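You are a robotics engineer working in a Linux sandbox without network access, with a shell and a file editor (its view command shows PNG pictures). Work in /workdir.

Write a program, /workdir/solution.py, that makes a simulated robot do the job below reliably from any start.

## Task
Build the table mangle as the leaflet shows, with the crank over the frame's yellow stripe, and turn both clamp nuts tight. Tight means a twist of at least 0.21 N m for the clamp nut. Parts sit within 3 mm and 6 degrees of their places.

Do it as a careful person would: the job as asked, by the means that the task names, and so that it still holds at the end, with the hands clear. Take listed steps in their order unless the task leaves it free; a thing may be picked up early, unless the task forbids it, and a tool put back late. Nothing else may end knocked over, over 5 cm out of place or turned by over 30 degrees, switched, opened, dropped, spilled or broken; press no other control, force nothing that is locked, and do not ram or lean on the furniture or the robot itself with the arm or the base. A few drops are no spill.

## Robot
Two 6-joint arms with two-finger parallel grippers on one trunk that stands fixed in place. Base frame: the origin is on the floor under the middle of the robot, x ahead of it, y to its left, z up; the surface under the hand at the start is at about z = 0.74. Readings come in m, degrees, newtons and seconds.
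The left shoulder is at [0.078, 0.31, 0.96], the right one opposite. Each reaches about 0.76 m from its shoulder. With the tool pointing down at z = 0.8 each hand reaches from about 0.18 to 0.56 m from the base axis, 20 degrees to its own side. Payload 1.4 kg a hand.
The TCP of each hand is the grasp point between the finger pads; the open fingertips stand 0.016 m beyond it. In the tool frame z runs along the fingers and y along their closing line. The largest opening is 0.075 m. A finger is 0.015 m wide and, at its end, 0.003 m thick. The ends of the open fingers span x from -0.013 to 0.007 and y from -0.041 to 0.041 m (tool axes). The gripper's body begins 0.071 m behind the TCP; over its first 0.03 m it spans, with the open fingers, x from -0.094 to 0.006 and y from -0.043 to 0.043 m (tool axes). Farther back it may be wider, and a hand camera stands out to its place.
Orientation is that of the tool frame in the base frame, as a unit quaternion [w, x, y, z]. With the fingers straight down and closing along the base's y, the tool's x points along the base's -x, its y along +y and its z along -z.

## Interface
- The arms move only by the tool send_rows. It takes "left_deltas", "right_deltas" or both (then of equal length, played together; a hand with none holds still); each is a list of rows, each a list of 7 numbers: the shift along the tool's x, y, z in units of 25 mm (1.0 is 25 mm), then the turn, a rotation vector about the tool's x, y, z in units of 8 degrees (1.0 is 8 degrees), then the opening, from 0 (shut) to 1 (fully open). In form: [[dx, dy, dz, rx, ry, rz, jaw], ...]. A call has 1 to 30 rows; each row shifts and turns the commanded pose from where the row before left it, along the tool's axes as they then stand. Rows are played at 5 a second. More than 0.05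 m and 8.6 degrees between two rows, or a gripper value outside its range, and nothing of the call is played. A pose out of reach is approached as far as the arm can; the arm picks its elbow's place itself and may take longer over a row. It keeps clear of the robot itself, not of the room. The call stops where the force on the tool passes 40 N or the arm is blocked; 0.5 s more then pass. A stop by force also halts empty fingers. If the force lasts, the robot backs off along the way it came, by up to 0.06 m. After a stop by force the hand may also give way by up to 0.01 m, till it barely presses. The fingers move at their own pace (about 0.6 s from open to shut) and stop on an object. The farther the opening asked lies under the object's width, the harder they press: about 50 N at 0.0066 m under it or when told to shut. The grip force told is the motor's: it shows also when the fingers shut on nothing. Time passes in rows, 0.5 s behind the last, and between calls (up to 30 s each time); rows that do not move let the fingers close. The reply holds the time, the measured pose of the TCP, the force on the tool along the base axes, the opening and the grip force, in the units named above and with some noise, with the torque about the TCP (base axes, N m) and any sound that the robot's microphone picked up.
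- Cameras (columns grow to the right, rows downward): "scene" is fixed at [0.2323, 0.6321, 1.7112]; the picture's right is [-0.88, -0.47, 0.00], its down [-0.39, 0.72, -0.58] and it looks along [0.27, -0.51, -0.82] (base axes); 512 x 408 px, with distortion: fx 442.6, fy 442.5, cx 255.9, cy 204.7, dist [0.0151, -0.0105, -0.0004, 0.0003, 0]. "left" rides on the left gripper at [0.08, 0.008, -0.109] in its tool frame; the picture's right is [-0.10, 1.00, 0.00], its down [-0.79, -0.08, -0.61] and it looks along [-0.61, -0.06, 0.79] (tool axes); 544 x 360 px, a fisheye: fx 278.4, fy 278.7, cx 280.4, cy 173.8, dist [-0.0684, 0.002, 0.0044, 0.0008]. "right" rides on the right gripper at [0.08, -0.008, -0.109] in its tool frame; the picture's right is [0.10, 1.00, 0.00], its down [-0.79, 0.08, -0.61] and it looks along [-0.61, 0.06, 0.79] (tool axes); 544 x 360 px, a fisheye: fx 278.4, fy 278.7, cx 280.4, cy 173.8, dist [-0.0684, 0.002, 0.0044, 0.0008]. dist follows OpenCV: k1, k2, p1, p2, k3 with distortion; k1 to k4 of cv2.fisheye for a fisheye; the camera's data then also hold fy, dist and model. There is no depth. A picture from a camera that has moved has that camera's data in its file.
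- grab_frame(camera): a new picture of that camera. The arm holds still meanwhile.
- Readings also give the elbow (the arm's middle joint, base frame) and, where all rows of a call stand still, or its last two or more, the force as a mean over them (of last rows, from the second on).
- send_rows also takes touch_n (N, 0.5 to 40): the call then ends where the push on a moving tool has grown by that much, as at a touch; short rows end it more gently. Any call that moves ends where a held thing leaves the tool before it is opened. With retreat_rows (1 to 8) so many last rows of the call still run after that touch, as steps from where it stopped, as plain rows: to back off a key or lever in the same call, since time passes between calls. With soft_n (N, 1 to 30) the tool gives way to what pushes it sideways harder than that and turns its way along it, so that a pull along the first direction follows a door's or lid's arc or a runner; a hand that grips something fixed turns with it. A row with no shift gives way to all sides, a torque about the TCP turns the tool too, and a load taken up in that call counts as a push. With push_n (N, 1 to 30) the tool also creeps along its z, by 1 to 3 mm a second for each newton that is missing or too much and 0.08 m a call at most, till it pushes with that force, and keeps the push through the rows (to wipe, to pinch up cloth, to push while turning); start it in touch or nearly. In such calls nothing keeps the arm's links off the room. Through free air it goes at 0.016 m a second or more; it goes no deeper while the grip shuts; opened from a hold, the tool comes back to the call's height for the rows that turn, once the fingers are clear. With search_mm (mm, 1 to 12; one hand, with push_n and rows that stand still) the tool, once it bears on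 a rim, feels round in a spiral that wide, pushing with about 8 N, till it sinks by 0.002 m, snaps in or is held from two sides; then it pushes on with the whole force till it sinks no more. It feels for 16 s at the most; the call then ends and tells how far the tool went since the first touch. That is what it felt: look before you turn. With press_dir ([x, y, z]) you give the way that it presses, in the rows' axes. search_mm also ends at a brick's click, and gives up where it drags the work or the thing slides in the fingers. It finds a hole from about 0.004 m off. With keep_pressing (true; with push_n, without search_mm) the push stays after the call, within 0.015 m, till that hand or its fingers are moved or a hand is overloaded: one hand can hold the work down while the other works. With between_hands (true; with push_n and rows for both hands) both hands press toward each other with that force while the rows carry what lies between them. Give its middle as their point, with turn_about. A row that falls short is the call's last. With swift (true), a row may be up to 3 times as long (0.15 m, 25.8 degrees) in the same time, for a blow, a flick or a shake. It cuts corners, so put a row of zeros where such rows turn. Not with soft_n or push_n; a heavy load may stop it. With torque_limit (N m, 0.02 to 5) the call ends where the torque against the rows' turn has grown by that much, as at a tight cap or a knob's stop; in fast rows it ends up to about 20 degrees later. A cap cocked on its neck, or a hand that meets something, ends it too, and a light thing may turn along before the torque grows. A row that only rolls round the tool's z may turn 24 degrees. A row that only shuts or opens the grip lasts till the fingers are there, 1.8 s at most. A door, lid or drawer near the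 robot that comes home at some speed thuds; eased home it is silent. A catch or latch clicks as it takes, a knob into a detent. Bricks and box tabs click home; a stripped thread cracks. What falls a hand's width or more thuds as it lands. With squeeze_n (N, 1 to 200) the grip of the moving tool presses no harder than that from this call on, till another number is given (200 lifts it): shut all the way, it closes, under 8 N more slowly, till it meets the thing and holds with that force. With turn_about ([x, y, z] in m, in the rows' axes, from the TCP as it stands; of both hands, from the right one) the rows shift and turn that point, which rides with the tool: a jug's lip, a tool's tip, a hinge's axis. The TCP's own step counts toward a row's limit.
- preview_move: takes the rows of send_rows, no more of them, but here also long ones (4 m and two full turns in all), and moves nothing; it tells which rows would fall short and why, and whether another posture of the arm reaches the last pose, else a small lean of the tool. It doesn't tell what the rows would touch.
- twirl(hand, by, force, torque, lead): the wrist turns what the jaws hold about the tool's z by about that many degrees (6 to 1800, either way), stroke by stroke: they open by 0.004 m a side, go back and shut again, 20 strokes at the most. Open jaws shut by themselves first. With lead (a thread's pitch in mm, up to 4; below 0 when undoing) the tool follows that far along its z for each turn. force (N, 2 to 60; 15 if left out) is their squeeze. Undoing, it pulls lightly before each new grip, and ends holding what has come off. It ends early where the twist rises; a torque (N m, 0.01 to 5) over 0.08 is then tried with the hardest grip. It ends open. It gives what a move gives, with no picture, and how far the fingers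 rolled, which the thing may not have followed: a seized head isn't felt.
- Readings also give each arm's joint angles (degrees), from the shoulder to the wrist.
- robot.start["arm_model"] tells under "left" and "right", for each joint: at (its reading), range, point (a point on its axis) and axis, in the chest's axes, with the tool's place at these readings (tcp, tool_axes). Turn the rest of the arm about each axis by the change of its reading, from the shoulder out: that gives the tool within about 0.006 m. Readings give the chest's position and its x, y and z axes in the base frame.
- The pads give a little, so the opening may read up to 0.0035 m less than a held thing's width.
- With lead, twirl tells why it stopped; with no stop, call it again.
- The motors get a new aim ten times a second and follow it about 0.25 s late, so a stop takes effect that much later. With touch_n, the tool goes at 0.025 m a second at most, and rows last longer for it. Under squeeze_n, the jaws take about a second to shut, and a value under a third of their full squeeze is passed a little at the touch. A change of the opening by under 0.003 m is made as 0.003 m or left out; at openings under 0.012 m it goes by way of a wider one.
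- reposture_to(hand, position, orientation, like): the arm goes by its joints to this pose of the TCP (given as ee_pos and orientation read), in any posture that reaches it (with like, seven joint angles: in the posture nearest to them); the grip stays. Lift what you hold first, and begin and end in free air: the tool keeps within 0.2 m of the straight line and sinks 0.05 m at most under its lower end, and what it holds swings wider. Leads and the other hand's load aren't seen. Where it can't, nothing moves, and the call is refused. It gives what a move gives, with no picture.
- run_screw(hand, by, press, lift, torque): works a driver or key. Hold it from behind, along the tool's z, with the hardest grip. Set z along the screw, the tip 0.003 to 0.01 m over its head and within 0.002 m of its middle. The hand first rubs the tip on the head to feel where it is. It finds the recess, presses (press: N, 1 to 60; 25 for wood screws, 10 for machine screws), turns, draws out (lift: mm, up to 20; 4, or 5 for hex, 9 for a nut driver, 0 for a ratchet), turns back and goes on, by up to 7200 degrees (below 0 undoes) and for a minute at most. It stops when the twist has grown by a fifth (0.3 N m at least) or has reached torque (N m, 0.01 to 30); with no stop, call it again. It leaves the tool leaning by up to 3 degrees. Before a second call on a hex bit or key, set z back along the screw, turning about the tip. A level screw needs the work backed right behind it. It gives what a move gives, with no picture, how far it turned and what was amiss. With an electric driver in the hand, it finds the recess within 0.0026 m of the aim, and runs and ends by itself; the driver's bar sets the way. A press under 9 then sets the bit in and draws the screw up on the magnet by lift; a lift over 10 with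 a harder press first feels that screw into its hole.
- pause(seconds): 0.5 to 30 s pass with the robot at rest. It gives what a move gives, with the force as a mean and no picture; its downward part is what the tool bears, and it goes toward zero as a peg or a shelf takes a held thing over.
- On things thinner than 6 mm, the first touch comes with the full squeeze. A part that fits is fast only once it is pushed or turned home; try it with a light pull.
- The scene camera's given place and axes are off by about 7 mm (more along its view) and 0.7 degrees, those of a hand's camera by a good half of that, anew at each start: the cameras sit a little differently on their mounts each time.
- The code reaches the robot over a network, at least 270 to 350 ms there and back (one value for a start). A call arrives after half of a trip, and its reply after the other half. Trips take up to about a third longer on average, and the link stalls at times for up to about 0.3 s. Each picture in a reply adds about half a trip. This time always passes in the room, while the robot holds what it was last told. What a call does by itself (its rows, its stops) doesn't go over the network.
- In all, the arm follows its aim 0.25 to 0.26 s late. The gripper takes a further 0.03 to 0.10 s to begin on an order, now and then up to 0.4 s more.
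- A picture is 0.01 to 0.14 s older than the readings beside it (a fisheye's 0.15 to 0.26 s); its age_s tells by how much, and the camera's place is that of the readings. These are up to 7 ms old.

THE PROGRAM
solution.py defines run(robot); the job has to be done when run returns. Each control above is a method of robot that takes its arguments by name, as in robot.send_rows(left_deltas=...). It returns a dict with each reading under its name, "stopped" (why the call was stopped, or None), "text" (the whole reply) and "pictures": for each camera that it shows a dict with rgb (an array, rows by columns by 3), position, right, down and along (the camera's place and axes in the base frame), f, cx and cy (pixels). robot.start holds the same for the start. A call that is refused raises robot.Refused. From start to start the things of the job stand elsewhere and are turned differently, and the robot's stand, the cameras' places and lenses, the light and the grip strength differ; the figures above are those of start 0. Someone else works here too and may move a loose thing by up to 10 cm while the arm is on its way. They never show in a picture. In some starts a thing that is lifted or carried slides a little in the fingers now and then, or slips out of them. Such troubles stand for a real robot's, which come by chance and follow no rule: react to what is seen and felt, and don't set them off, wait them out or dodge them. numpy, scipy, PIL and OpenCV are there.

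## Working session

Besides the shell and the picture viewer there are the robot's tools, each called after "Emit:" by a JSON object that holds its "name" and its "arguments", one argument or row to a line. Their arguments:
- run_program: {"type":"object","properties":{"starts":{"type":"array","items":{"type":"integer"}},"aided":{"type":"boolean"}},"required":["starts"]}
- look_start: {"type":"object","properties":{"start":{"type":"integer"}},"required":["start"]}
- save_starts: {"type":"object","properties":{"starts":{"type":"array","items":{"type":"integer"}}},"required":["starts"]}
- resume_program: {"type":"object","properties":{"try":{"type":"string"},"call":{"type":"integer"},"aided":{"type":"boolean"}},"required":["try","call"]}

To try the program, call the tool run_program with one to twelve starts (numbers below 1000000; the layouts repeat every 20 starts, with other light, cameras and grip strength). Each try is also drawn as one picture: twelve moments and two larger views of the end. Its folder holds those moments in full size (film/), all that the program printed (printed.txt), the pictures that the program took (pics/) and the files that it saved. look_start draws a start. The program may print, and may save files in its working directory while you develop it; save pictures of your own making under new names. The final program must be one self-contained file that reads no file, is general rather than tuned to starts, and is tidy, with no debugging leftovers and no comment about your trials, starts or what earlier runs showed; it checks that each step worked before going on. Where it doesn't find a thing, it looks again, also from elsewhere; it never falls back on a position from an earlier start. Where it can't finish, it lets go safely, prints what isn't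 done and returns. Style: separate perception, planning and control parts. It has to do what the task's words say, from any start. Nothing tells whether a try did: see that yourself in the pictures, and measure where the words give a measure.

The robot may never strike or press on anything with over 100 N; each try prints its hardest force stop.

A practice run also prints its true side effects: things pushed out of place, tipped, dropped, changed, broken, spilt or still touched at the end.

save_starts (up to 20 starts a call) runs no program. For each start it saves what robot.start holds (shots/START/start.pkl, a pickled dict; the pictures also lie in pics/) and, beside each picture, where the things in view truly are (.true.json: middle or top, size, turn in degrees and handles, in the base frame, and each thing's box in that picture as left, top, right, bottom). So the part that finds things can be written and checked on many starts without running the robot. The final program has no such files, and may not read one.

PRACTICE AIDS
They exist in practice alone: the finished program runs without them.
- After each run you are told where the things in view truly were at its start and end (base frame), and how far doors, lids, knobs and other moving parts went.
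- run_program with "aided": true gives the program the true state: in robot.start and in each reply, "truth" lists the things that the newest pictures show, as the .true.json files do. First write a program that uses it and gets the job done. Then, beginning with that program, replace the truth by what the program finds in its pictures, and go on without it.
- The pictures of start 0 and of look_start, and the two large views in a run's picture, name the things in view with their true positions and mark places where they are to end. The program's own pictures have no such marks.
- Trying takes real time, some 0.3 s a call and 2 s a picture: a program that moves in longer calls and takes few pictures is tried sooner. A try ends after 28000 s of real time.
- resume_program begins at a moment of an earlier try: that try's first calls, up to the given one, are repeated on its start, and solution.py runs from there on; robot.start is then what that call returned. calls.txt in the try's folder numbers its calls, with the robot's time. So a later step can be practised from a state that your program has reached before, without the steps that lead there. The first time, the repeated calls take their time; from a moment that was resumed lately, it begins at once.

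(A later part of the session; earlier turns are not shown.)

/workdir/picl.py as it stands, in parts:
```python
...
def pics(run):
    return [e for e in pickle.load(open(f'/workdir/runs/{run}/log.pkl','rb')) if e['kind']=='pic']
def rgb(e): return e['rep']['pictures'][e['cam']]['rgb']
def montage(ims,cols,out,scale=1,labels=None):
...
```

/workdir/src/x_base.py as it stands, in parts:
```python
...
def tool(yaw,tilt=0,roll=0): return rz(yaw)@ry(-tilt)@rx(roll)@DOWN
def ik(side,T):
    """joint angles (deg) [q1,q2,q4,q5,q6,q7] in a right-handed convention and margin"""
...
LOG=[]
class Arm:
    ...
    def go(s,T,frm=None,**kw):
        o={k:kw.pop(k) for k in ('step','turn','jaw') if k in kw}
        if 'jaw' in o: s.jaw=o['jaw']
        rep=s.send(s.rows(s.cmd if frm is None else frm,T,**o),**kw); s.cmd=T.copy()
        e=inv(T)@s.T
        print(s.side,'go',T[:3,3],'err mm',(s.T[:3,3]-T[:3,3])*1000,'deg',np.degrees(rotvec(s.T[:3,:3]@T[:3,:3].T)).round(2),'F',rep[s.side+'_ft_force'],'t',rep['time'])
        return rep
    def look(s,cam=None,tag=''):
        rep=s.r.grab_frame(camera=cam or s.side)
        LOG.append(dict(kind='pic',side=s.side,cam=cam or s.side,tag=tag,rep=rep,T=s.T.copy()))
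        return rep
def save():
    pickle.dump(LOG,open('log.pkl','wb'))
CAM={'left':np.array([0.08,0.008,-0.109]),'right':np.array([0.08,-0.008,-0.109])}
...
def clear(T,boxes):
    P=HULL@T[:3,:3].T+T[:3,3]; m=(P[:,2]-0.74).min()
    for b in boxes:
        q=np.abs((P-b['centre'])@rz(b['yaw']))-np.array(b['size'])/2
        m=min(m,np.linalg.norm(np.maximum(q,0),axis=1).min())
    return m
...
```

```bash
cd /workdir; cat > src/a_geometry.py <<'E'
"""Builds the table mangle: drip pan, rollers, blocks, springs, boards, top bar and nuts.

Lengths are in metres and poses are 4 x 4 matrices; the shapes of the parts are in millimetres.
"""
import itertools

import cv2
import numpy as np
from scipy.ndimage import gaussian_filter1d
from scipy.spatial import ConvexHull
from scipy.spatial.transform import Rotation

MM = 0.001
UP = np.array([0.0, 0.0, 1.0])


# ======================================================================================
# Geometry
# ======================================================================================

def rot(vector):
    return cv2.Rodrigues(np.asarray(vector, float))[0]


def rotvec(R):
    return Rotation.from_matrix(R).as_rotvec()


def rx(degrees):
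    return rot([np.radians(degrees), 0, 0])


def ry(degrees):
    return rot([0, np.radians(degrees), 0])


def rz(degrees):
    return rot([0, 0, np.radians(degrees)])


def pose(R=None, p=(0, 0, 0)):
    T = np.eye(4)
    if R is not None:
        T[:3, :3] = R
    T[:3, 3] = p
    return T


def shift(x=0.0, y=0.0, z=0.0):
    return pose(None, (x, y, z))


def inv(T):
    return pose(T[:3, :3].T, -T[:3, :3].T @ T[:3, 3])


def apply(T, points):
    return np.asarray(points) @ T[:3, :3].T + T[:3, 3]


def twist(x):
    """The pose for a shift x[:3] and a rotation vector x[3:]."""
    return pose(rot(x[3:]), x[:3])


def untwist(T):
    return np.r_[T[:3, 3], rotvec(T[:3, :3])]


def blend(A, B, share):
    turn = rotvec(A[:3, :3].T @ B[:3, :3])
    return pose(A[:3, :3] @ rot(turn * share), A[:3, 3] + share * (B[:3, 3] - A[:3, 3]))


def gap(A, B):
    """Distance and angle (degrees) between two poses."""
    turn = rotvec(A[:3, :3].T @ B[:3, :3])
    return np.linalg.norm(A[:3, 3] - B[:3, 3]), np.degrees(np.linalg.norm(turn))


def heading(T):
    return np.degrees(np.arctan2(T[1, 0], T[0, 0]))


def wrap(degrees, period=360.0):
    return (degrees + period / 2) % period - period / 2


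def unit(v):
    return v / np.maximum(np.linalg.norm(v, axis=-1, keepdims=True), 1e-12)


E
cat > src/b_solids.py <<'E'
# ======================================================================================
# Shapes: every thing is a union of convex solids
# ======================================================================================

PAINTS = {
    "table": (214, 172, 116), "green": (42, 108, 64), "yellow": (232, 196, 44),
    "steel": (150, 145, 140), "brass": (170, 112, 30), "cream": (232, 220, 184),
    "grey": (108, 110, 112), "zinc": (104, 106, 104), "pine": (224, 176, 112),
    "white": (226, 218, 200), "red": (170, 30, 26), "black": (46, 44, 44),
    "brown": (140, 92, 54), "handle": (168, 84, 44), "hole": (40, 32, 22),
    "finger": (48, 46, 44), "room": (128, 124, 120),
}
PAINT = {name: i for i, name in enumerate(PAINTS)}


class Solid:
    """The convex hull of some points (mm). A mark is only painted on; nothing collides with it."""

    def __init__(self, points, paint, mark=False):
        self.points = np.asarray(points, float) * MM
        self.paint, self.mark = PAINT[paint], mark
        hull = ConvexHull(self.points)
        planes = hull.equations
        first = np.unique(np.round(planes * [1, 1, 1, 10], 4) + 0.0, axis=0, return_index=True)[1]
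        self.planes = planes[first]
        self.edges = []
        for face, (corners, others) in enumerate(zip(hull.simplices, hull.neighbors)):
            for k, other in enumerate(others):
                if other > face and planes[face, :3] @ planes[other, :3] < 0.9995:
                    ends = self.points[np.delete(corners, k)]
                    self.edges.append((*ends, planes[face, :3], planes[other, :3]))


def box(xs, ys, zs, paint, mark=False):
    return Solid(list(itertools.product(xs, ys, zs)), paint, mark)


def plate(xs, outline, paint):
    """A convex outline in y and z, drawn out along x."""
    return Solid([(x, y, z) for x in xs for y, z in outline], paint)


def rod(axis, ends, radius, paint, at=(0, 0), sides=16, mark=False):
    """A cylinder along the axis (0, 1 or 2), whose other two coordinates are `at`."""
    turns = np.arange(sides) * 2 * np.pi / sides
    ring = radius * (1 + (np.pi / sides) ** 2 / 6) * np.c_[np.cos(turns), np.sin(turns)] + at
    return Solid([np.insert(p, axis, end) for end in ends for p in ring], paint, mark)


def hole(radius, height, at=(0, 0)):
    return rod(2, (height - 0.1, height + 0.1), radius, "hole", at, mark=True)


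class Shape:
    """Solids in one frame, with points sampled along their edges."""

    def __init__(self, solids, spacing=1.5):
        self.solids = solids
        self.planes = np.vstack([s.planes for s in solids])
        self.starts = np.cumsum([0] + [len(s.planes) for s in solids[:-1]])
        self.paints = np.array([s.paint for s in solids])
        self.corners = np.vstack([s.points for s in solids])
        low, high = self.corners.min(0), self.corners.max(0)
        self.middle, self.radius = (low + high) / 2, np.linalg.norm(high - low) / 2
        rows = []
        for solid in solids:
            for a, b, left, right in solid.edges:
                length = np.linalg.norm(b - a)
                if length > 0.5 * MM:
                    count = int(np.ceil(length / (spacing * MM)))
                    along = a + (np.arange(count)[:, None] + 0.5) / count * (b - a)
                    rows.append(np.c_[along, np.tile([*(b - a) / count, *left, *right], (count, 1))])
        self.points, self.steps, self.left, self.right = np.split(np.vstack(rows), 4, axis=1)
        self.rounded = np.sum(self.left * self.right, 1) > 0.82

    def cast(self, eye, rays):
        """Inverse depth (0 for a miss), paint and face normal that rays from the eye meet."""
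        room = -(self.planes[:, :3] @ eye + self.planes[:, 3])
        room[np.abs(room) < 1e-7] = 1e-7
        nearness = (self.planes[:, :3] / room[:, None]).astype("f4") @ rays.T.astype("f4")
        best = np.zeros(len(rays), "f4")
        paint, face = np.zeros(len(rays), int), np.zeros(len(rays), int)
        for solid, start in zip(self.solids, self.starts):
            span = np.arange(start, start + len(solid.planes))
            front, back = span[room[span] < 0], span[room[span] > 0]
            if len(front):
                enter = nearness[front].min(0)
                hit = np.flatnonzero((enter > best) & (enter > nearness[back].max(0)))
                best[hit], paint[hit] = enter[hit], solid.paint
                face[hit] = front[nearness[np.ix_(front, hit)].argmin(0)]
        return best, paint, self.planes[face, :3]


E
cat > src/x_params.py <<'E'
def frame_shape(hy=74.5,bz=8,xo=117.3,xi=105,wy=78,wz=80,wt=74,wr=50,py=56,pz=92,pr=2.5,ty=22,tr=2.8,sy=12.2,sz=68,cy=30,tz=168,ch=3,cz=6,rx_=97,ry_=27,rw=2.5,rz_=12,y0=121,y1=133,yy=69):
    xc=(xo+xi)/2
    s=[box((-135,135),(-hy,hy),(0,bz),"green"), box((y0,y1),(-yy,yy),(bz,bz+0.2),"yellow",True)]
    for a in (1,-1):
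        xs=(a*xi,a*xo)
        s.append(box(xs,(-cy,cy),(bz,sz),"green"))
        s.append(rod(2,(tz,192),tr,"steel",(a*xc,a*ty)))
        s.append(box((-rx_-rw,rx_+rw),(a*ry_,a*(ry_+rw)),(bz,rz_),"green"))
        s.append(box((a*rx_,a*(rx_+rw)),(-ry_,ry_),(bz,rz_),"green"))
        for b in (1,-1):
            s.append(plate(xs,[(b*sy,sz),(b*cy,sz),(b*cy,tz),(b*(sy+ch),tz),(b*sy,tz-cz)],"green"))
            s.append(plate(xs,[(b*cy,wr),(b*wy,wt),(b*wy,wz),(b*cy,wz)],"green"))
            s.append(rod(2,(wz,pz),pr,"steel",(a*xc,b*py)))
    return Shape(s)
E
cat > src/c_vision.py <<'E'
# ======================================================================================
# Perception: pictures, and fitting shapes to their edges
# ======================================================================================

TONE_AXES = np.array([[0.22, 0.22, 0.22], [1.3, -1.3, 0.0], [0.5, 0.5, -1.0]], "f4")


def tones(rgb):
    """Log brightness and two log colour ratios, so that shade hardly counts."""
    return np.log(np.asarray(rgb, "f4") + 14) @ TONE_AXES.T


PAINT_TONES = tones(list(PAINTS.values()))


class Picture:
    """A picture, its lens, and the pose T of its camera as far as that is known."""

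    def __init__(self, data):
        self.rgb = np.asarray(data["rgb"], "f4")
        self.focus = np.array([data["f"], data.get("fy", data["f"])])
        self.centre = np.array([data["cx"], data["cy"]])
        self.dist = np.asarray(data.get("dist", np.zeros(5)), float)
        self.fisheye = data.get("model") == "fisheye"
        axes = np.c_[data["right"], data["down"], data["along"]]
        self.T = pose(Rotation.from_matrix(axes).as_matrix(), data["position"])
        self.size = np.array(self.rgb.shape[1::-1])
        self.tone = tones(cv2.GaussianBlur(self.rgb, (0, 0), 0.7))
        self.own = []

    def project(self, X):
        """Pixels of points given in the camera's frame."""
        k = self.dist
        if self.fisheye:
            r = np.maximum(np.hypot(X[..., 0], X[..., 1]), 1e-9)
            t = np.minimum(np.arctan2(r, X[..., 2]), 1.6)
            s = t * t
            flat = X[..., :2] * (t * (1 + s * (k[0] + s * (k[1] + s * (k[2] + s * k[3])))) / r)[..., None]
        else:
            flat = X[..., :2] / np.maximum(X[..., 2:], 1e-3)
            x, y = flat[..., 0], flat[..., 1]
            s = np.minimum(x * x + y * y, 1.5)
            lean = np.stack([2 * k[2] * x * y + k[3] * (s + 2 * x * x),
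                             k[2] * (s + 2 * y * y) + 2 * k[3] * x * y], -1)
            flat = flat * (1 + s * (k[0] + s * (k[1] + s * k[4])))[..., None] + lean
        return flat * self.focus + self.centre

    def rays(self, pixels):
        """Unit rays through pixels, in the camera's frame."""
        flat = (np.asarray(pixels, float) - self.centre) / self.focus
        guess = flat
        for _ in range(4):
            if self.fisheye:
                t = np.linalg.norm(guess, axis=-1, keepdims=True)
                ray = np.concatenate([guess * np.sinc(t / np.pi), np.cos(t)], -1)
            else:
                ray = unit(np.concatenate([guess, np.ones_like(guess[..., :1])], -1))
            guess = guess + flat - (self.project(ray) - self.centre) / self.focus
        return ray

    def inside(self, pixels, margin=3):
        within = np.all((pixels > margin) & (pixels < self.size - 1 - margin), -1)
        if self.fisheye:
            within &= np.linalg.norm(pixels - self.centre, axis=-1) < 0.96 * self.focus[0] - margin
        return within

    @staticmethod
    def sample(image, pixels):
        return cv2.remap(image, pixels.astype("f4"), None, cv2.INTER_LINEAR,
                         borderMode=cv2.BORDER_REPLICATE)


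def cast(things, rays):
    """Inverse depth, paint and normal that rays meet among things (shape, pose in the camera)."""
    nearness = np.zeros(len(rays))
    paint, normal = np.full(len(rays), PAINT["table"]), np.zeros((len(rays), 3))
    for shape, T in things:
        middle = apply(T, shape.middle)
        reach = np.sqrt(max(middle @ middle - shape.radius ** 2, 0))
        near = np.flatnonzero(rays @ middle > (reach if reach else -1))
        if len(near):
            w, p, n = shape.cast(inv(T)[:3, 3], rays[near] @ T[:3, :3])
            closer = w > nearness[near]
            at = near[closer]
            nearness[at], paint[at], normal[at] = w[closer], p[closer], n[closer] @ T[:3, :3].T
    return nearness, paint, normal


class Outline:
    """The points on a shape's edges that a picture should show, and what lies on either side."""

    def __init__(self, picture, shape, T, others, every=3.0):
        X = apply(T, shape.points)
        facing = [np.sum((n @ T[:3, :3].T) * X, 1) < 0 for n in (shape.left, shape.right)]
        index = np.flatnonzero(np.where(shape.rounded, facing[0] ^ facing[1], facing[0] | facing[1]))
        pixels = picture.project(X[index])
        step = picture.project(X[index] + shape.steps[index] @ T[:3, :3].T) - pixels
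        length = np.linalg.norm(step, axis=1)
        run = np.floor(np.cumsum(np.minimum(length, every)) / every)
        keep = (np.diff(run, prepend=-1) > 0) & picture.inside(pixels)
        index, pixels = index[keep], pixels[keep]
        across = unit(step[keep])[:, ::-1] * [1, -1]
        depth = np.linalg.norm(X[index], axis=1)
        rays = np.vstack([unit(X[index]), picture.rays(np.vstack([pixels - across, pixels + across]))])
        near, paint, normal = (np.split(a, 3) for a in cast([(shape, T), *others], rays))
        same = paint[1] == paint[2]
        flush = same & (np.sum(normal[1] * normal[2], 1) > 0.9)
        keep = (near[0] * (depth - 0.6 * MM) < 1) & ~flush
        for other in (o for o in others if any(o is own for own in picture.own)):
            for side in (-4, 4):
                keep &= cast([other], picture.rays(pixels + side * across))[0] * depth < 1
        self.points, self.pixels = shape.points[index[keep]], pixels[keep]
        self.across, self.crease = across[keep], same[keep]
        self.paints = np.c_[paint[1], paint[2]][keep]
        self.change = PAINT_TONES[self.paints[:, 1]] - PAINT_TONES[self.paints[:, 0]]
        self.weight = np.where(self.crease, 0.3, 1.0)

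    def __len__(self):
        return len(self.points)

    def strength(self, slope):
        """How much (0 to 1) slopes of tone, an array per point, look like the expected edges."""
        size = np.linalg.norm(self.change, axis=1)
        agreed = np.maximum(np.einsum("nkc,nc->nk", slope, unit(self.change)), 0)
        plain = np.linalg.norm(slope, axis=2)
        trust = np.clip(size / 0.25, 0, 0.85)[:, None]
        value = trust * agreed + (1 - trust) * plain
        return value ** 2 / (value ** 2 + (0.015 + 0.05 * np.minimum(size, 0.8))[:, None] ** 2), value

    def measure(self, picture, reach):
        """Offsets (px) and strengths of the likely edges across each point."""
        offsets = np.arange(-reach - 1, reach + 1.01, 0.5)
        line = self.pixels[:, None] + offsets[:, None] * self.across[:, None]
        side = self.across[:, None, ::-1] * [1, -1]
        colour = sum(picture.sample(picture.rgb, line + k * side) for k in (-1.2, 0, 1.2)) / 3
        slope = gaussian_filter1d(colour, 1.3, axis=1, order=1, mode="nearest") * 2
        level = gaussian_filter1d(colour, 5.0, axis=1, mode="nearest") + 14
        strength, value = self.strength((slope / level) @ TONE_AXES.T)
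        before, here, after = value[:, :-2], value[:, 1:-1], value[:, 2:]
        peak = (here > before) & (here >= after) & picture.inside(line[:, 1:-1], 1)
        fine = 0.25 * (before - after) / np.minimum(before - 2 * here + after, -1e-9)
        rank = np.argsort(-np.where(peak, here, -1), axis=1)[:, :5]
        self.offsets = np.take_along_axis(offsets[1:-1] + np.clip(fine, -0.25, 0.25), rank, 1)
        self.found = np.take_along_axis(strength[:, 1:-1] * peak, rank, 1)

    def match(self, picture, T, slack):
        """Misses (px) and weights of the best edge at each point, with the shape at T."""
        moved = np.sum((picture.project(apply(T, self.points)) - self.pixels) * self.across, 1)
        miss = self.offsets - moved[:, None]
        fit = self.found / (1 + (miss / slack) ** 2) ** 2
        best = fit.argmax(1)[:, None]
        return np.take_along_axis(miss, best, 1)[:, 0], np.take_along_axis(fit, best, 1)[:, 0]


E
cat > t4.py <<'E'
import pickle,time,sys
for f in ['a_geometry','b_solids','c_vision','x_params']: exec(open(f'src/{f}.py').read())
from picl import *
np.set_printoptions(precision=2,suppress=True,linewidth=170)
def jac(pic,T,o):
    X=apply(T,o.points); p=pic.project(X)
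    g=np.stack([np.sum((pic.project(X+1e-5*e)-p)*o.across,1) for e in np.eye(3)],1)/1e-5
    g=g@T[:3,:3]
    return np.c_[g,np.cross(o.points,g)]
def fit(pic,shape,T,others=(),sched=((12,6),(8,3),(4,1.5),(3,1.0))):
    for reach,slack in sched:
        o=Outline(pic,shape,T,others); o.measure(pic,reach); J=jac(pic,T,o)
        for it in range(5):
            m,w=o.match(pic,T,slack); w=w*o.weight
            T=T@twist(np.linalg.solve(J.T@(J*w[:,None])+np.diag([1e4]*3+[100]*3),J.T@(w*m)))
    return T,o,(w.sum()/o.weight.sum())
def draw(pic,items,s=3,box=None,gamma=.8):
    im=(255*(pic.rgb/255)**gamma).astype(np.uint8)
    im=cv2.resize(im,None,fx=s,fy=s,interpolation=cv2.INTER_CUBIC)
    for k,(shape,T) in enumerate(items):
        o=Outline(pic,shape,T,[x for j,x in enumerate(items) if j!=k],every=2)
        for p,c in zip(o.pixels,o.crease): cv2.circle(im,tuple(np.round(((p+.5)*s-.5)*16).astype(int).tolist()),14,(0,255,255) if c else (255,0,255),-1,cv2.LINE_AA,4)
    if box: im=im[box[1]*s:box[3]*s,box[0]*s:box[2]*s]
    return im
def coarse(pic,shape,T,others=(),span=7):
    o=Outline(pic,shape,T,others,every=8); X=apply(T,o.points)
    t=cv2.GaussianBlur(pic.tone,(0,0),1.5); gx=cv2.Sobel(t,-1,1,0)/4; gy=cv2.Sobel(t,-1,0,1)/4
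    g=np.radians(np.arange(-span,span+.1,.7)); W=np.array(list(itertools.product(g,g,g[::3])))
    Rs=Rotation.from_rotvec(W).as_matrix(); p=pic.project(np.einsum('kij,nj->nki',Rs,X))
    sl=pic.sample(gx,p)*o.across[:,None,:1]+pic.sample(gy,p)*o.across[:,None,1:]
    sc=(o.strength(sl)[0]*o.weight[:,None]*pic.inside(p)).sum(0)
    return pose(Rs[sc.argmax()])@T
if __name__=='__main__':
    P=pics('004_start12'); F=pose(rz(-94),[0.501,-0.086,0.74]); S=frame_shape(); print(len(S.points),len(S.planes))
    ims=[]
    for i in [2,3,4,5,6,7,8,21,22,23,24]:
        pic=Picture(P[i]['rep']['pictures'][P[i]['cam']]); T0=inv(pic.T)@F
        t=time.time(); T=coarse(pic,S,T0); t1=time.time(); T,o,sc=fit(pic,S,T)
        e=untwist(T0@inv(T)); print(i,len(o),round(sc,2),e[:3]*1000,np.degrees(e[3:]),round(t1-t,2),round(time.time()-t1,2))
        if i in(4,21): ims.append(draw(pic,[(S,T)],4,(170,0,400,250) if i==4 else (90,20,350,220)))
    montage(ims,2,'v/a.png')
E
python3 t4.py
```

```text
7232 208
2 1048 0.56 [ 3.18 -5.   -0.79] [-4.27  1.41  0.7 ] 0.34 0.06
3 984 0.45 [ 6.   -4.09  5.64] [-3.52 -0.95 -2.79] 0.2 0.06
4 901 0.57 [1.92 2.41 2.28] [ 0.68 -0.96 -4.84] 0.18 0.06
5 924 0.51 [ 0.19  1.92 -0.56] [-1.28 -0.39 -4.68] 0.19 0.06
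6 760 0.56 [ 3.03  0.79 -2.22] [-4.35  0.55  0.73] 0.17 0.05
7 887 0.58 [4.14 2.94 4.48] [-0.25 -1.91 -4.35] 0.16 0.06
8 827 0.48 [-0.09  2.96 -0.91] [-2.53 -0.22 -3.95] 0.17 0.05
21 1049 0.55 [ 6.61  1.04 -4.01] [ 2.44  1.28 -2.21] 0.19 0.06
22 924 0.46 [  1.67  -4.89 -13.7 ] [-0.1   0.33 -3.43] 0.2 0.06
23 928 0.52 [ 8.64 -2.9  -6.57] [ 1.96  0.33 -1.85] 0.18 0.06
24 897 0.47 [  4.55  -2.84 -13.32] [ 0.63  0.08 -3.07] 0.17 0.05
```

View /workdir/v/a.png

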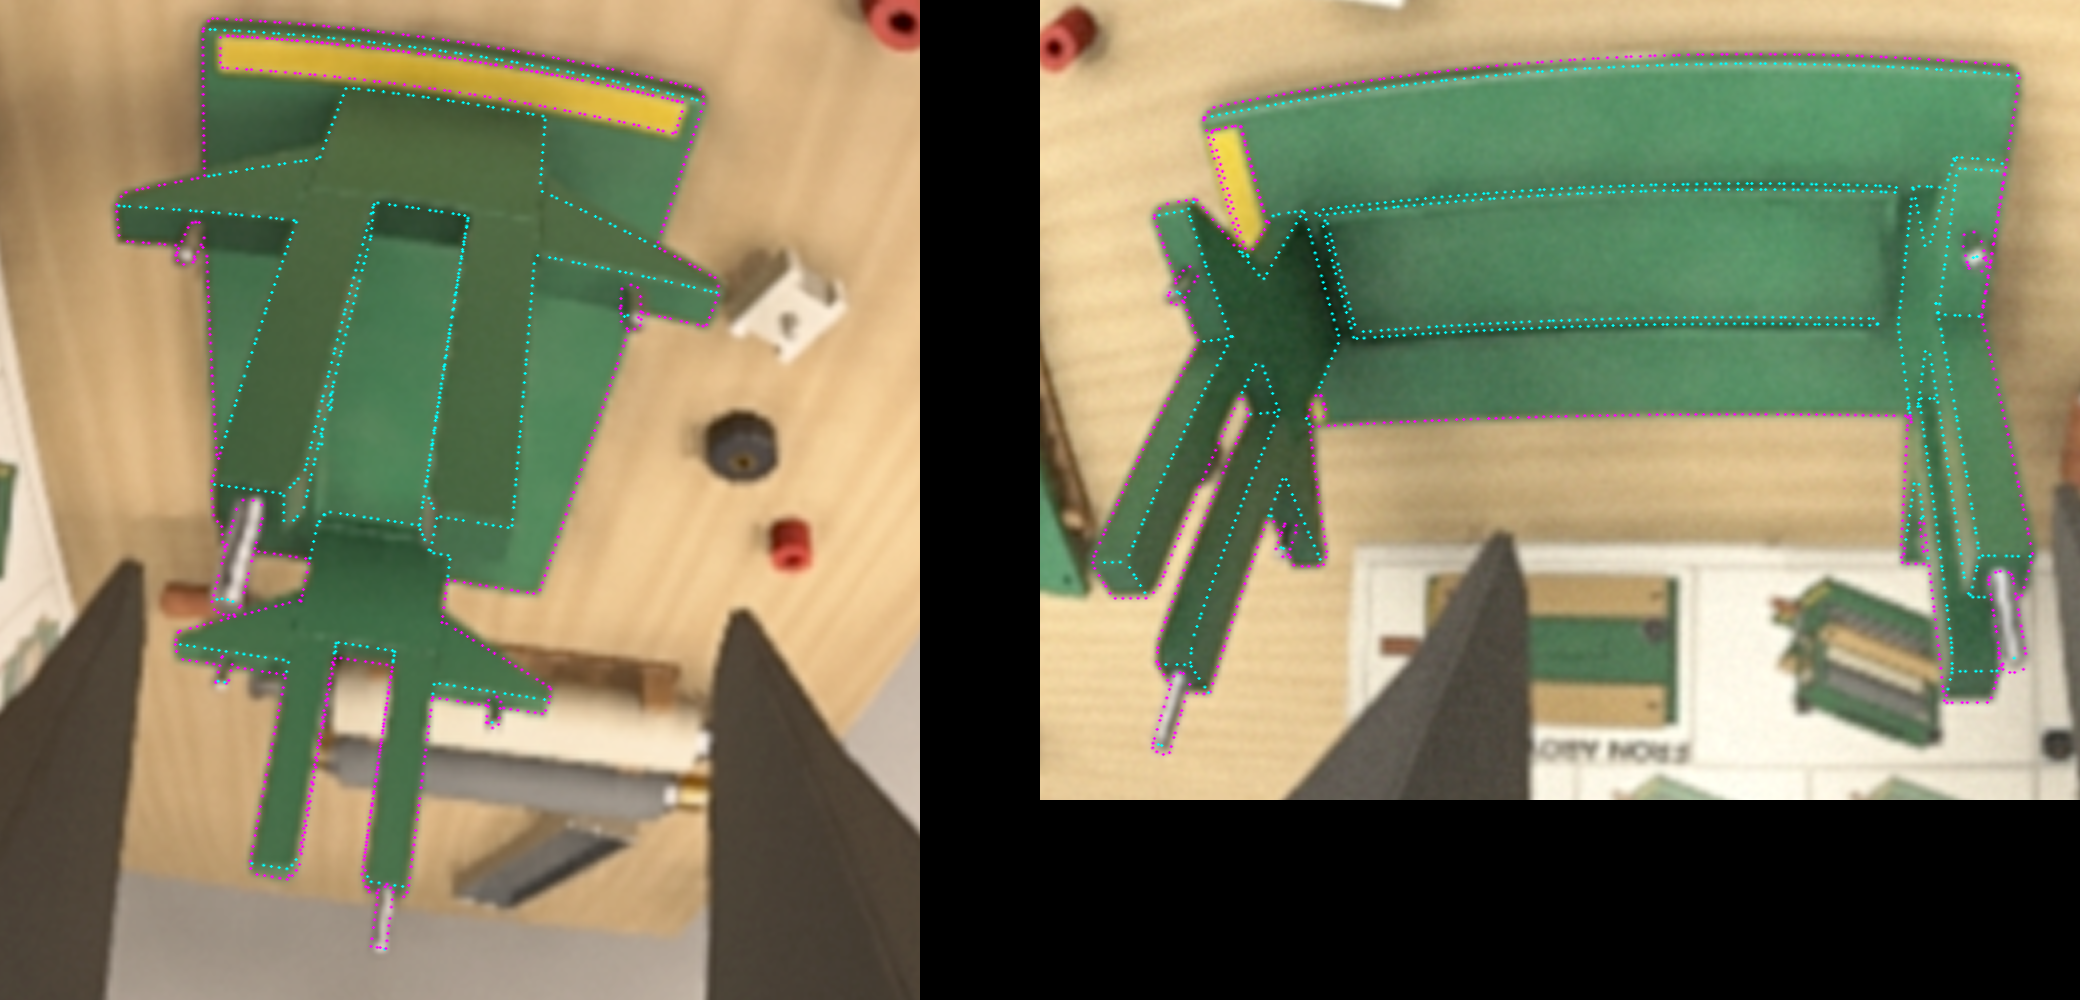

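```bash
cd /workdir; ls src; cat > src/e4.py <<'E'
def path_ok(side,A,B,boxes,need=0.02):
    w=rotvec(A[:3,:3].T@B[:3,:3])
    for s in np.linspace(0,1,14)[1:]:
        T=pose(A[:3,:3]@rot(w*s),A[:3,3]+s*(B[:3,3]-A[:3,3]))
        if ik(side,T)[1]<2 or clear(T,boxes)<need: return False
    return True
def run(robot):
    import io,contextlib
    tr=robot.start['truth']; F=[t for t in tr if t['name']=='mangle frame'][0]; Fc=np.array(F['centre'])
    boxes=tr+[dict(centre=[Fc[0]+0.33,0,0.87],size=[0.4,1.0,0.3],yaw=0)]
    LOG.append(dict(kind='start',rep=robot.start))
    rng=np.random.default_rng(int(Fc[0]*1000))
    A={s:Arm(robot,s) for s in('left','right')}
    try:
      with contextlib.redirect_stdout(io.StringIO()) as f:
        for side,s in (('left',1),('right',-1)): A[side].go(pose(tool(0),[0.26,0.38*s,0.99]))
        for side,s in (('right',-1),('left',1)):
            a=A[side]; n=0; home=a.cmd.copy(); hist=[home]
            for k in range(20000):
                R=tool(-s*rng.uniform(-40,110),rng.uniform(-20,35),rng.uniform(-20,20)*(rng.random()<.5))
                T=pose(R,[rng.uniform(0.25,Fc[0]),Fc[1]+s*rng.uniform(-0.08,0.28),rng.uniform(0.80,1.0)])
                c=T[:3,3]+R@CAM[side]; d=R.T@(Fc-c); dist=np.linalg.norm(d)
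                an=np.degrees(np.arctan2(-d[0],d[2])); b=np.degrees(np.arcsin(d[1]/dist))
                if not(8<an<45 and abs(b)<35 and dist<0.36) or ik(side,T)[1]<3 or s*T[1,3]<-0.1: continue
                if not path_ok(side,a.cmd,T,boxes): continue
                a.go(T); LOG[-1]['cmd']=T.copy(); a.look(tag='frame'); n+=1; hist.append(T)
                if n>=20: break
            while len(hist)>1:
                hist.pop()
                if path_ok(side,a.cmd,home,boxes): a.go(home); break
                a.go(hist[-1])
    finally: save()
E
cat src/x_base.py src/e4.py > solution.py
```

```text
a_geometry.py
b_solids.py
c_vision.py
e1.py
e2.py
e3.py
x_base.py
x_params.py
```

Emit:
{"name": "run_program", "arguments": {
  "starts": [5,8,14,16],
  "aided": true
}}

```text
start 5: the program ran to its end; ended at 146 s after 84 calls; force stops 0; side effects: none; picture: runs/006_start5/film.png
truly, at the start (base frame, m): mangle frame middle [0.516, -0.036, 0.836], turned -87.0 degrees; crank roller middle [0.475, 0.178, 0.759], turned 3.0 degrees; pressure roller middle [0.437, 0.264, 0.766], turned 3.0 degrees; drip pan middle [0.491, 0.427, 0.75], turned 41.0 degrees; mangle top bar middle [0.485, -0.244, 0.767], turned 176.0 degrees; bearing block middle [0.309, 0.082, 0.753], turned 46.0 degrees; feed board middle [0.567, -0.445, 0.758], turned -2.0 degrees; rubber spring middle [0.288, 0.183, 0.748], turned 129.0 degrees; bearing block middle [0.369, -0.04, 0.753], turned -92.0 degrees; feed board middle [0.569, -0.37, 0.758], turned -2.0 degrees; rubber spring middle [0.382, -0.111, 0.748], turned 63.0 degrees; clamp nut middle [0.32, -0.192, 0.747], turned -20.0 degrees; clamp nut middle [0.314, -0.124, 0.747], turned -176.0 degrees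; roller rest middle [0.439, 0.229, 0.754], turned -87.0 degrees; ribbed board middle [0.57, -0.36, 0.747], turned -92.0 degrees
truly, at the end (base frame, m): mangle frame middle [0.516, -0.036, 0.836], turned -87.0 degrees; crank roller middle [0.475, 0.178, 0.759], turned 3.0 degrees; pressure roller middle [0.437, 0.264, 0.766], turned 3.0 degrees; drip pan middle [0.491, 0.427, 0.75], turned 41.0 degrees; mangle top bar middle [0.485, -0.244, 0.767], turned 176.0 degrees; bearing block middle [0.309, 0.082, 0.753], turned 46.0 degrees; feed board middle [0.567, -0.445, 0.758], turned -2.0 degrees; rubber spring middle [0.288, 0.183, 0.748], turned 129.0 degrees; bearing block middle [0.369, -0.04, 0.753], turned -92.0 degrees; feed board middle [0.569, -0.37, 0.758], turned -2.0 degrees; rubber spring middle [0.382, -0.111, 0.748], turned 63.0 degrees; clamp nut middle [0.32, -0.192, 0.747], turned -20.0 degrees; clamp nut middle [0.314, -0.124, 0.747], turned -176.0 degrees; roller rest middle [0.439, 0.229, 0.754], turned -87.0 degrees; ribbed board middle [0.57, -0.36, 0.747], turned -92.0 degrees

start 8: the program ran to its end; ended at 132 s after 84 calls; force stops 0; side effects: none; picture: runs/006_start8/film.png
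truly, at the start (base frame, m): mangle frame middle [0.483, 0.002, 0.836], turned 115.0 degrees; crank roller middle [0.458, 0.224, 0.759], turned 1.0 degrees; pressure roller middle [0.424, 0.312, 0.766], turned 1.0 degrees; drip pan middle [0.535, 0.436, 0.75], turned 170.0 degrees; mangle top bar middle [0.488, -0.232, 0.768], turned 169.0 degrees; bearing block middle [0.244, 0.152, 0.753], turned 108.0 degrees; feed board middle [0.384, -0.394, 0.758], turned -16.0 degrees; rubber spring middle [0.251, -0.195, 0.748], turned -61.0 degrees; bearing block middle [0.293, 0.083, 0.753], turned -65.0 degrees; feed board middle [0.405, -0.322, 0.758], turned -16.0 degrees; rubber spring middle [0.324, -0.031, 0.748], turned 103.0 degrees; clamp nut middle [0.23, -0.305, 0.747], turned -11.0 degrees; clamp nut middle [0.318, -0.081, 0.747], turned 156.0 degrees; roller rest middle [0.425, 0.277, 0.754], turned -89.0 degrees; ribbed board middle [0.408, -0.312, 0.747], turned -106.0 degrees
truly, at the end (base frame, m): mangle frame middle [0.483, 0.002, 0.836], turned 115.0 degrees; crank roller middle [0.458, 0.224, 0.759], turned 1.0 degrees; pressure roller middle [0.424, 0.312, 0.766], turned 1.0 degrees; drip pan middle [0.535, 0.436, 0.75], turned 170.0 degrees; mangle top bar middle [0.488, -0.232, 0.768], turned 169.0 degrees; bearing block middle [0.244, 0.152, 0.753], turned 108.0 degrees; feed board middle [0.384, -0.394, 0.758], turned -16.0 degrees; rubber spring middle [0.251, -0.195, 0.748], turned -61.0 degrees; bearing block middle [0.293, 0.083, 0.753], turned -65.0 degrees; feed board middle [0.405, -0.322, 0.758], turned -16.0 degrees; rubber spring middle [0.324, -0.031, 0.748], turned 103.0 degrees; clamp nut middle [0.23, -0.305, 0.747], turned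 -11.0 degrees; clamp nut middle [0.318, -0.081, 0.747], turned 156.0 degrees; ribbed board middle [0.408, -0.312, 0.747], turned -106.0 degrees; roller rest middle [0.425, 0.277, 0.754], turned -89.0 degrees

start 14: the program ran to its end; ended at 138 s after 84 calls; force stops 0; side effects: none; picture: runs/006_start14/film.png
truly, at the start (base frame, m): mangle frame middle [0.549, -0.046, 0.836], turned -88.0 degrees; crank roller middle [0.426, 0.171, 0.759], turned 1.0 degrees; pressure roller middle [0.392, 0.258, 0.766], turned 1.0 degrees; drip pan middle [0.426, 0.4, 0.75], turned -19.0 degrees; mangle top bar middle [0.442, -0.293, 0.768], turned 15.0 degrees; bearing block middle [0.307, 0.066, 0.753], turned -72.0 degrees; feed board middle [0.483, -0.448, 0.758], turned 15.0 degrees; rubber spring middle [0.363, -0.091, 0.748], turned -49.0 degrees; bearing block middle [0.375, 0.03, 0.753], turned -3.0 degrees; feed board middle [0.464, -0.375, 0.758], turned 15.0 degrees; rubber spring middle [0.396, -0.169, 0.748], turned 159.0 degrees; clamp nut middle [0.311, -0.075, 0.747], turned -30.0 degrees; clamp nut middle [0.421, -0.055, 0.747], turned -46.0 degrees; roller rest middle [0.393, 0.223, 0.754], turned -89.0 degrees; ribbed board middle [0.461, -0.366, 0.747], turned -75.0 degrees
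truly, at the end (base frame, m): mangle frame middle [0.549, -0.046, 0.836], turned -88.0 degrees; crank roller middle [0.426, 0.171, 0.759], turned 1.0 degrees; pressure roller middle [0.392, 0.258, 0.766], turned 1.0 degrees; drip pan middle [0.426, 0.4, 0.75], turned -19.0 degrees; mangle top bar middle [0.442, -0.293, 0.768], turned 15.0 degrees; bearing block middle [0.307, 0.066, 0.753], turned -72.0 degrees; feed board middle [0.483, -0.448, 0.758], turned 15.0 degrees; rubber spring middle [0.363, -0.091, 0.748], turned -49.0 degrees; bearing block middle [0.375, 0.03, 0.753], turned -3.0 degrees; feed board middle [0.464, -0.375, 0.758], turned 15.0 degrees; rubber spring middle [0.396, -0.169, 0.748], turned 159.0 degrees; clamp nut middle [0.311, -0.075, 0.747], turned -30.0 degrees; clamp nut middle [0.421, -0.055, 0.747], turned -46.0 degrees; roller rest middle [0.393, 0.223, 0.754], turned -89.0 degrees; ribbed board middle [0.461, -0.366, 0.747], turned -75.0 degrees

start 16: the program ran to its end; ended at 145 s after 84 calls; force stops 0; side effects: none; picture: runs/006_start16/film.png
truly, at the start (base frame, m): mangle frame middle [0.545, -0.04, 0.836], turned -90.0 degrees; crank roller middle [0.536, 0.17, 0.759], turned -1.0 degrees; pressure roller middle [0.505, 0.259, 0.766], turned -1.0 degrees; drip pan middle [0.559, 0.421, 0.75], turned -9.0 degrees; mangle top bar middle [0.464, -0.246, 0.768], turned 170.0 degrees; bearing block middle [0.333, -0.119, 0.753], turned -62.0 degrees; feed board middle [0.46, -0.439, 0.758], turned 10.0 degrees; rubber spring middle [0.345, 0.15, 0.748], turned -145.0 degrees; bearing block middle [0.377, -0.028, 0.753], turned -160.0 degrees; feed board middle [0.447, -0.366, 0.758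], turned 10.0 degrees; rubber spring middle [0.428, -0.14, 0.748], turned 30.0 degrees; clamp nut middle [0.388, 0.088, 0.747], turned 22.0 degrees; clamp nut middle [0.438, -0.555, 0.747], turned -87.0 degrees; ribbed board middle [0.445, -0.356, 0.747], turned -80.0 degrees; roller rest middle [0.505, 0.224, 0.754], turned -91.0 degrees
truly, at the end (base frame, m): mangle frame middle [0.545, -0.04, 0.836], turned -90.0 degrees; crank roller middle [0.536, 0.17, 0.759], turned -1.0 degrees; pressure roller middle [0.505, 0.259, 0.766], turned -1.0 degrees; drip pan middle [0.559, 0.421, 0.75], turned -9.0 degrees; mangle top bar middle [0.464, -0.246, 0.768], turned 170.0 degrees; bearing block middle [0.333, -0.119, 0.753], turned -62.0 degrees; feed board middle [0.46, -0.439, 0.758], turned 10.0 degrees; rubber spring middle [0.345, 0.15, 0.748], turned -145.0 degrees; bearing block middle [0.377, -0.028, 0.753], turned -160.0 degrees; feed board middle [0.447, -0.366, 0.758], turned 10.0 degrees; rubber spring middle [0.428, -0.14, 0.748], turned 30.0 degrees; clamp nut middle [0.388, 0.088, 0.747], turned 22.0 degrees; clamp nut middle [0.438, -0.555, 0.747], turned -87.0 degrees; ribbed board middle [0.445, -0.356, 0.747], turned -80.0 degrees; roller rest middle [0.505, 0.224, 0.754], turned -91.0 degrees
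```

```bash
ls /workdir/runs
```

```text
002_start1
003_start12
004_start12
005_start0
006_start14
006_start16
006_start5
006_start8
```

```bash
cd /workdir; cat > refine.py <<'E'
# offline: refine shape parameters over many pictures
import inspect
from scipy.spatial import cKDTree
def sample_index(shape):
    rows=[]; base=0
    for s in shape.solids:
        for a,b,_,_ in s.edges:
            L=np.linalg.norm(b-a)
            if L>0.5*MM:
                n=int(np.ceil(L/(1.5*MM))); ia=base+np.argmin(np.linalg.norm(s.points-a,axis=1)); ib=base+np.argmin(np.linalg.norm(s.points-b,axis=1))
                rows+=[(ia,ib,(k+.5)/n) for k in range(n)]
        base+=len(s.points)
    return np.array(rows)
def refine(fn,views,free,iters=4,par=None,posew=None,reach=3,slack=0.8,verbose=True):
    """views: list of [pic,T,others]"""
    d={k:v.default for k,v in inspect.signature(fn).parameters.items()}; d.update(par or {})
    posew=np.diag([1e4]*3+[100]*3) if posew is None else posew
    for it in range(iters):
        S=fn(**d); idx=sample_index(S); tree=cKDTree(S.points)
        D=[]
        for k in free:
            c=(fn(**{**d,k:d[k]+0.01}).corners-S.corners)/0.01
            D.append(c[idx[:,0].astype(int)]*(1-idx[:,2:])+c[idx[:,1].astype(int)]*idx[:,2:])
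        D=np.array(D); H=np.eye(len(free))*0.3; g=np.zeros(len(free)); sc=[]
        for v in views:
            pic,T,others=v
            o=Outline(pic,S,T,others)
            if len(o)<10: continue
            o.measure(pic,reach); J=jac(pic,T,o)
            for _ in range(4):
                m,w=o.match(pic,T,slack); w=w*o.weight
                T=T@twist(np.linalg.solve(J.T@(J*w[:,None])+posew,J.T@(w*m)))
            v[1]=T; m,w=o.match(pic,T,slack); w=w*o.weight; sc.append(w.sum()/o.weight.sum())
            Jp=np.einsum('knc,nc->nk',D[:,tree.query(o.points)[1]],J[:,:3])
            A=np.linalg.inv(J.T@(J*w[:,None])+posew); B=J.T@(Jp*w[:,None])
            H+=Jp.T@(Jp*w[:,None])-B.T@A@B; g+=Jp.T@(w*m)-B.T@A@(J.T@(w*m))
        x=np.linalg.solve(H,g)*1.5
        for k,dx in zip(free,x): d[k]=float(d[k]+np.clip(dx,-1.5,1.5))
        if verbose and (it==iters-1 or it==0): print(round(np.mean(sc),3),', '.join(f'{k}={d[k]:.1f}' for k in free))
    return d
E
cat > t5.py <<'E'
exec(open('t4.py').read().split("if __name__")[0]); exec(open('refine.py').read())
S=frame_shape(); out=[]
for st in (5,8,14,16):
    L=pickle.load(open(f'runs/006_start{st}/log.pkl','rb')); f=[t for t in L[0]['rep']['truth'] if t['name']=='mangle frame'][0]
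    F=pose(rz(f['yaw']),[*f['centre'][:2],0.74]); scs=[]
    for k,e in enumerate(L):
        if e['kind']!='pic': continue
        pic=Picture(e['rep']['pictures'][e['cam']]); T0=inv(pic.T)@F
        T=coarse(pic,S,T0); T,o,sc=fit(pic,S,T); scs.append(sc)
        out.append(dict(st=st,k=k,side=e['cam'],T=T,F=F,sc=sc,Tc=pic.T,Tt=e['T'],q=e['rep'][e['cam']+'_joint angles'],pic=pic))
    print(st,np.array(scs))
views=[[o['pic'],o['T'],[]] for o in out if o['sc']>0.4]
d=refine(frame_shape,views,'hy bz xo xi wy wz wt wr py pz pr ty tr sy sz cy tz ch cz rx_ ry_ rz_ y0 y1 yy'.split(),iters=6)
S=frame_shape(**d)
for o in out: o['T'],_,o['sc']=fit(o['pic'],S,o['T']); del o['pic']
pickle.dump(out,open('kin.pkl','wb'))
E
time python3 t5.py
```

```text
Traceback (most recent call last):
  File "/workdir/t5.py", line 10, in <module>
    out.append(dict(st=st,k=k,side=e['cam'],T=T,F=F,sc=sc,Tc=pic.T,Tt=e['T'],q=e['rep'][e['cam']+'_joint angles'],pic=pic))
                                                                               ~~~~~~~~^^^^^^^^^^^^^^^^^^^^^^^^^^
KeyError: 'right_joint angles'

real	0m0.739s
user	0m0.996s
sys	0m0.133s
```

```bash
cd /workdir; python3 -c "
from picl import *
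print(pics('006_start5')[0]['rep']['text']); print(pics('006_start5')[0]['rep'].keys())"; sed -i "s/q=e\['rep'\]\[e\['cam'\]+'_joint angles'\]/q=L[k-1]['rep'][e['cam']+'_joint angles'],cmd=L[k-1]['cmd']/" t5.py; time python3 t5.py
```

```text
taken
dict_keys(['stopped', 'text', 'taken', 'truth', 'pictures'])
5 [0.48 0.54 0.46 0.39 0.5  0.51 0.43 0.46 0.47 0.43 0.49 0.5  0.52 0.56 0.48 0.48 0.4  0.31 0.44 0.42 0.51 0.55 0.46 0.56 0.59 0.53 0.58 0.5  0.53 0.43 0.53 0.52 0.53
 0.39 0.41 0.42 0.52 0.57 0.49 0.53]
8 [0.42 0.57 0.6  0.6  0.61 0.6  0.59 0.61 0.51 0.57 0.59 0.6  0.6  0.59 0.6  0.57 0.6  0.59 0.57 0.57 0.4  0.53 0.51 0.44 0.6  0.6  0.54 0.57 0.53 0.46 0.41 0.49 0.48
 0.47 0.56 0.51 0.56 0.59 0.56 0.57]
14 [0.61 0.57 0.63 0.42 0.5  0.47 0.63 0.58 0.55 0.35 0.58 0.49 0.63 0.46 0.59 0.39 0.6  0.52 0.49 0.59 0.44 0.53 0.47 0.49 0.33 0.49 0.54 0.44 0.49 0.48 0.41 0.45 0.52
 0.53 0.46 0.51 0.5  0.55 0.51 0.58]
16 [0.54 0.53 0.38 0.58 0.56 0.56 0.45 0.55 0.54 0.59 0.54 0.45 0.39 0.55 0.5  0.51 0.6  0.59 0.46 0.47 0.48 0.58 0.52 0.54 0.4  0.43 0.52 0.56 0.56 0.51 0.62 0.56 0.5
 0.55 0.52 0.56 0.51 0.55 0.56 0.5 ]
0.475 hy=74.0, bz=8.1, xo=117.8, xi=104.8, wy=77.7, wz=79.4, wt=73.9, wr=48.5, py=56.2, pz=91.7, pr=2.6, ty=22.0, tr=2.6, sy=13.2, sz=66.7, cy=29.7, tz=167.2, ch=2.3, cz=5.3, rx_=97.2, ry_=27.2, rz_=12.1, y0=120.6, y1=133.0, yy=69.0
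0.566 hy=73.4, bz=9.6, xo=118.0, xi=104.9, wy=77.9, wz=79.8, wt=75.0, wr=45.2, py=57.0, pz=92.2, pr=2.7, ty=22.1, tr=2.2, sy=13.4, sz=65.5, cy=29.6, tz=167.4, ch=2.3, cz=5.1, rx_=97.3, ry_=28.2, rz_=14.3, y0=120.2, y1=133.4, yy=69.4
real	0m59.908s
user	1m41.651s
sys	0m2.258s
```

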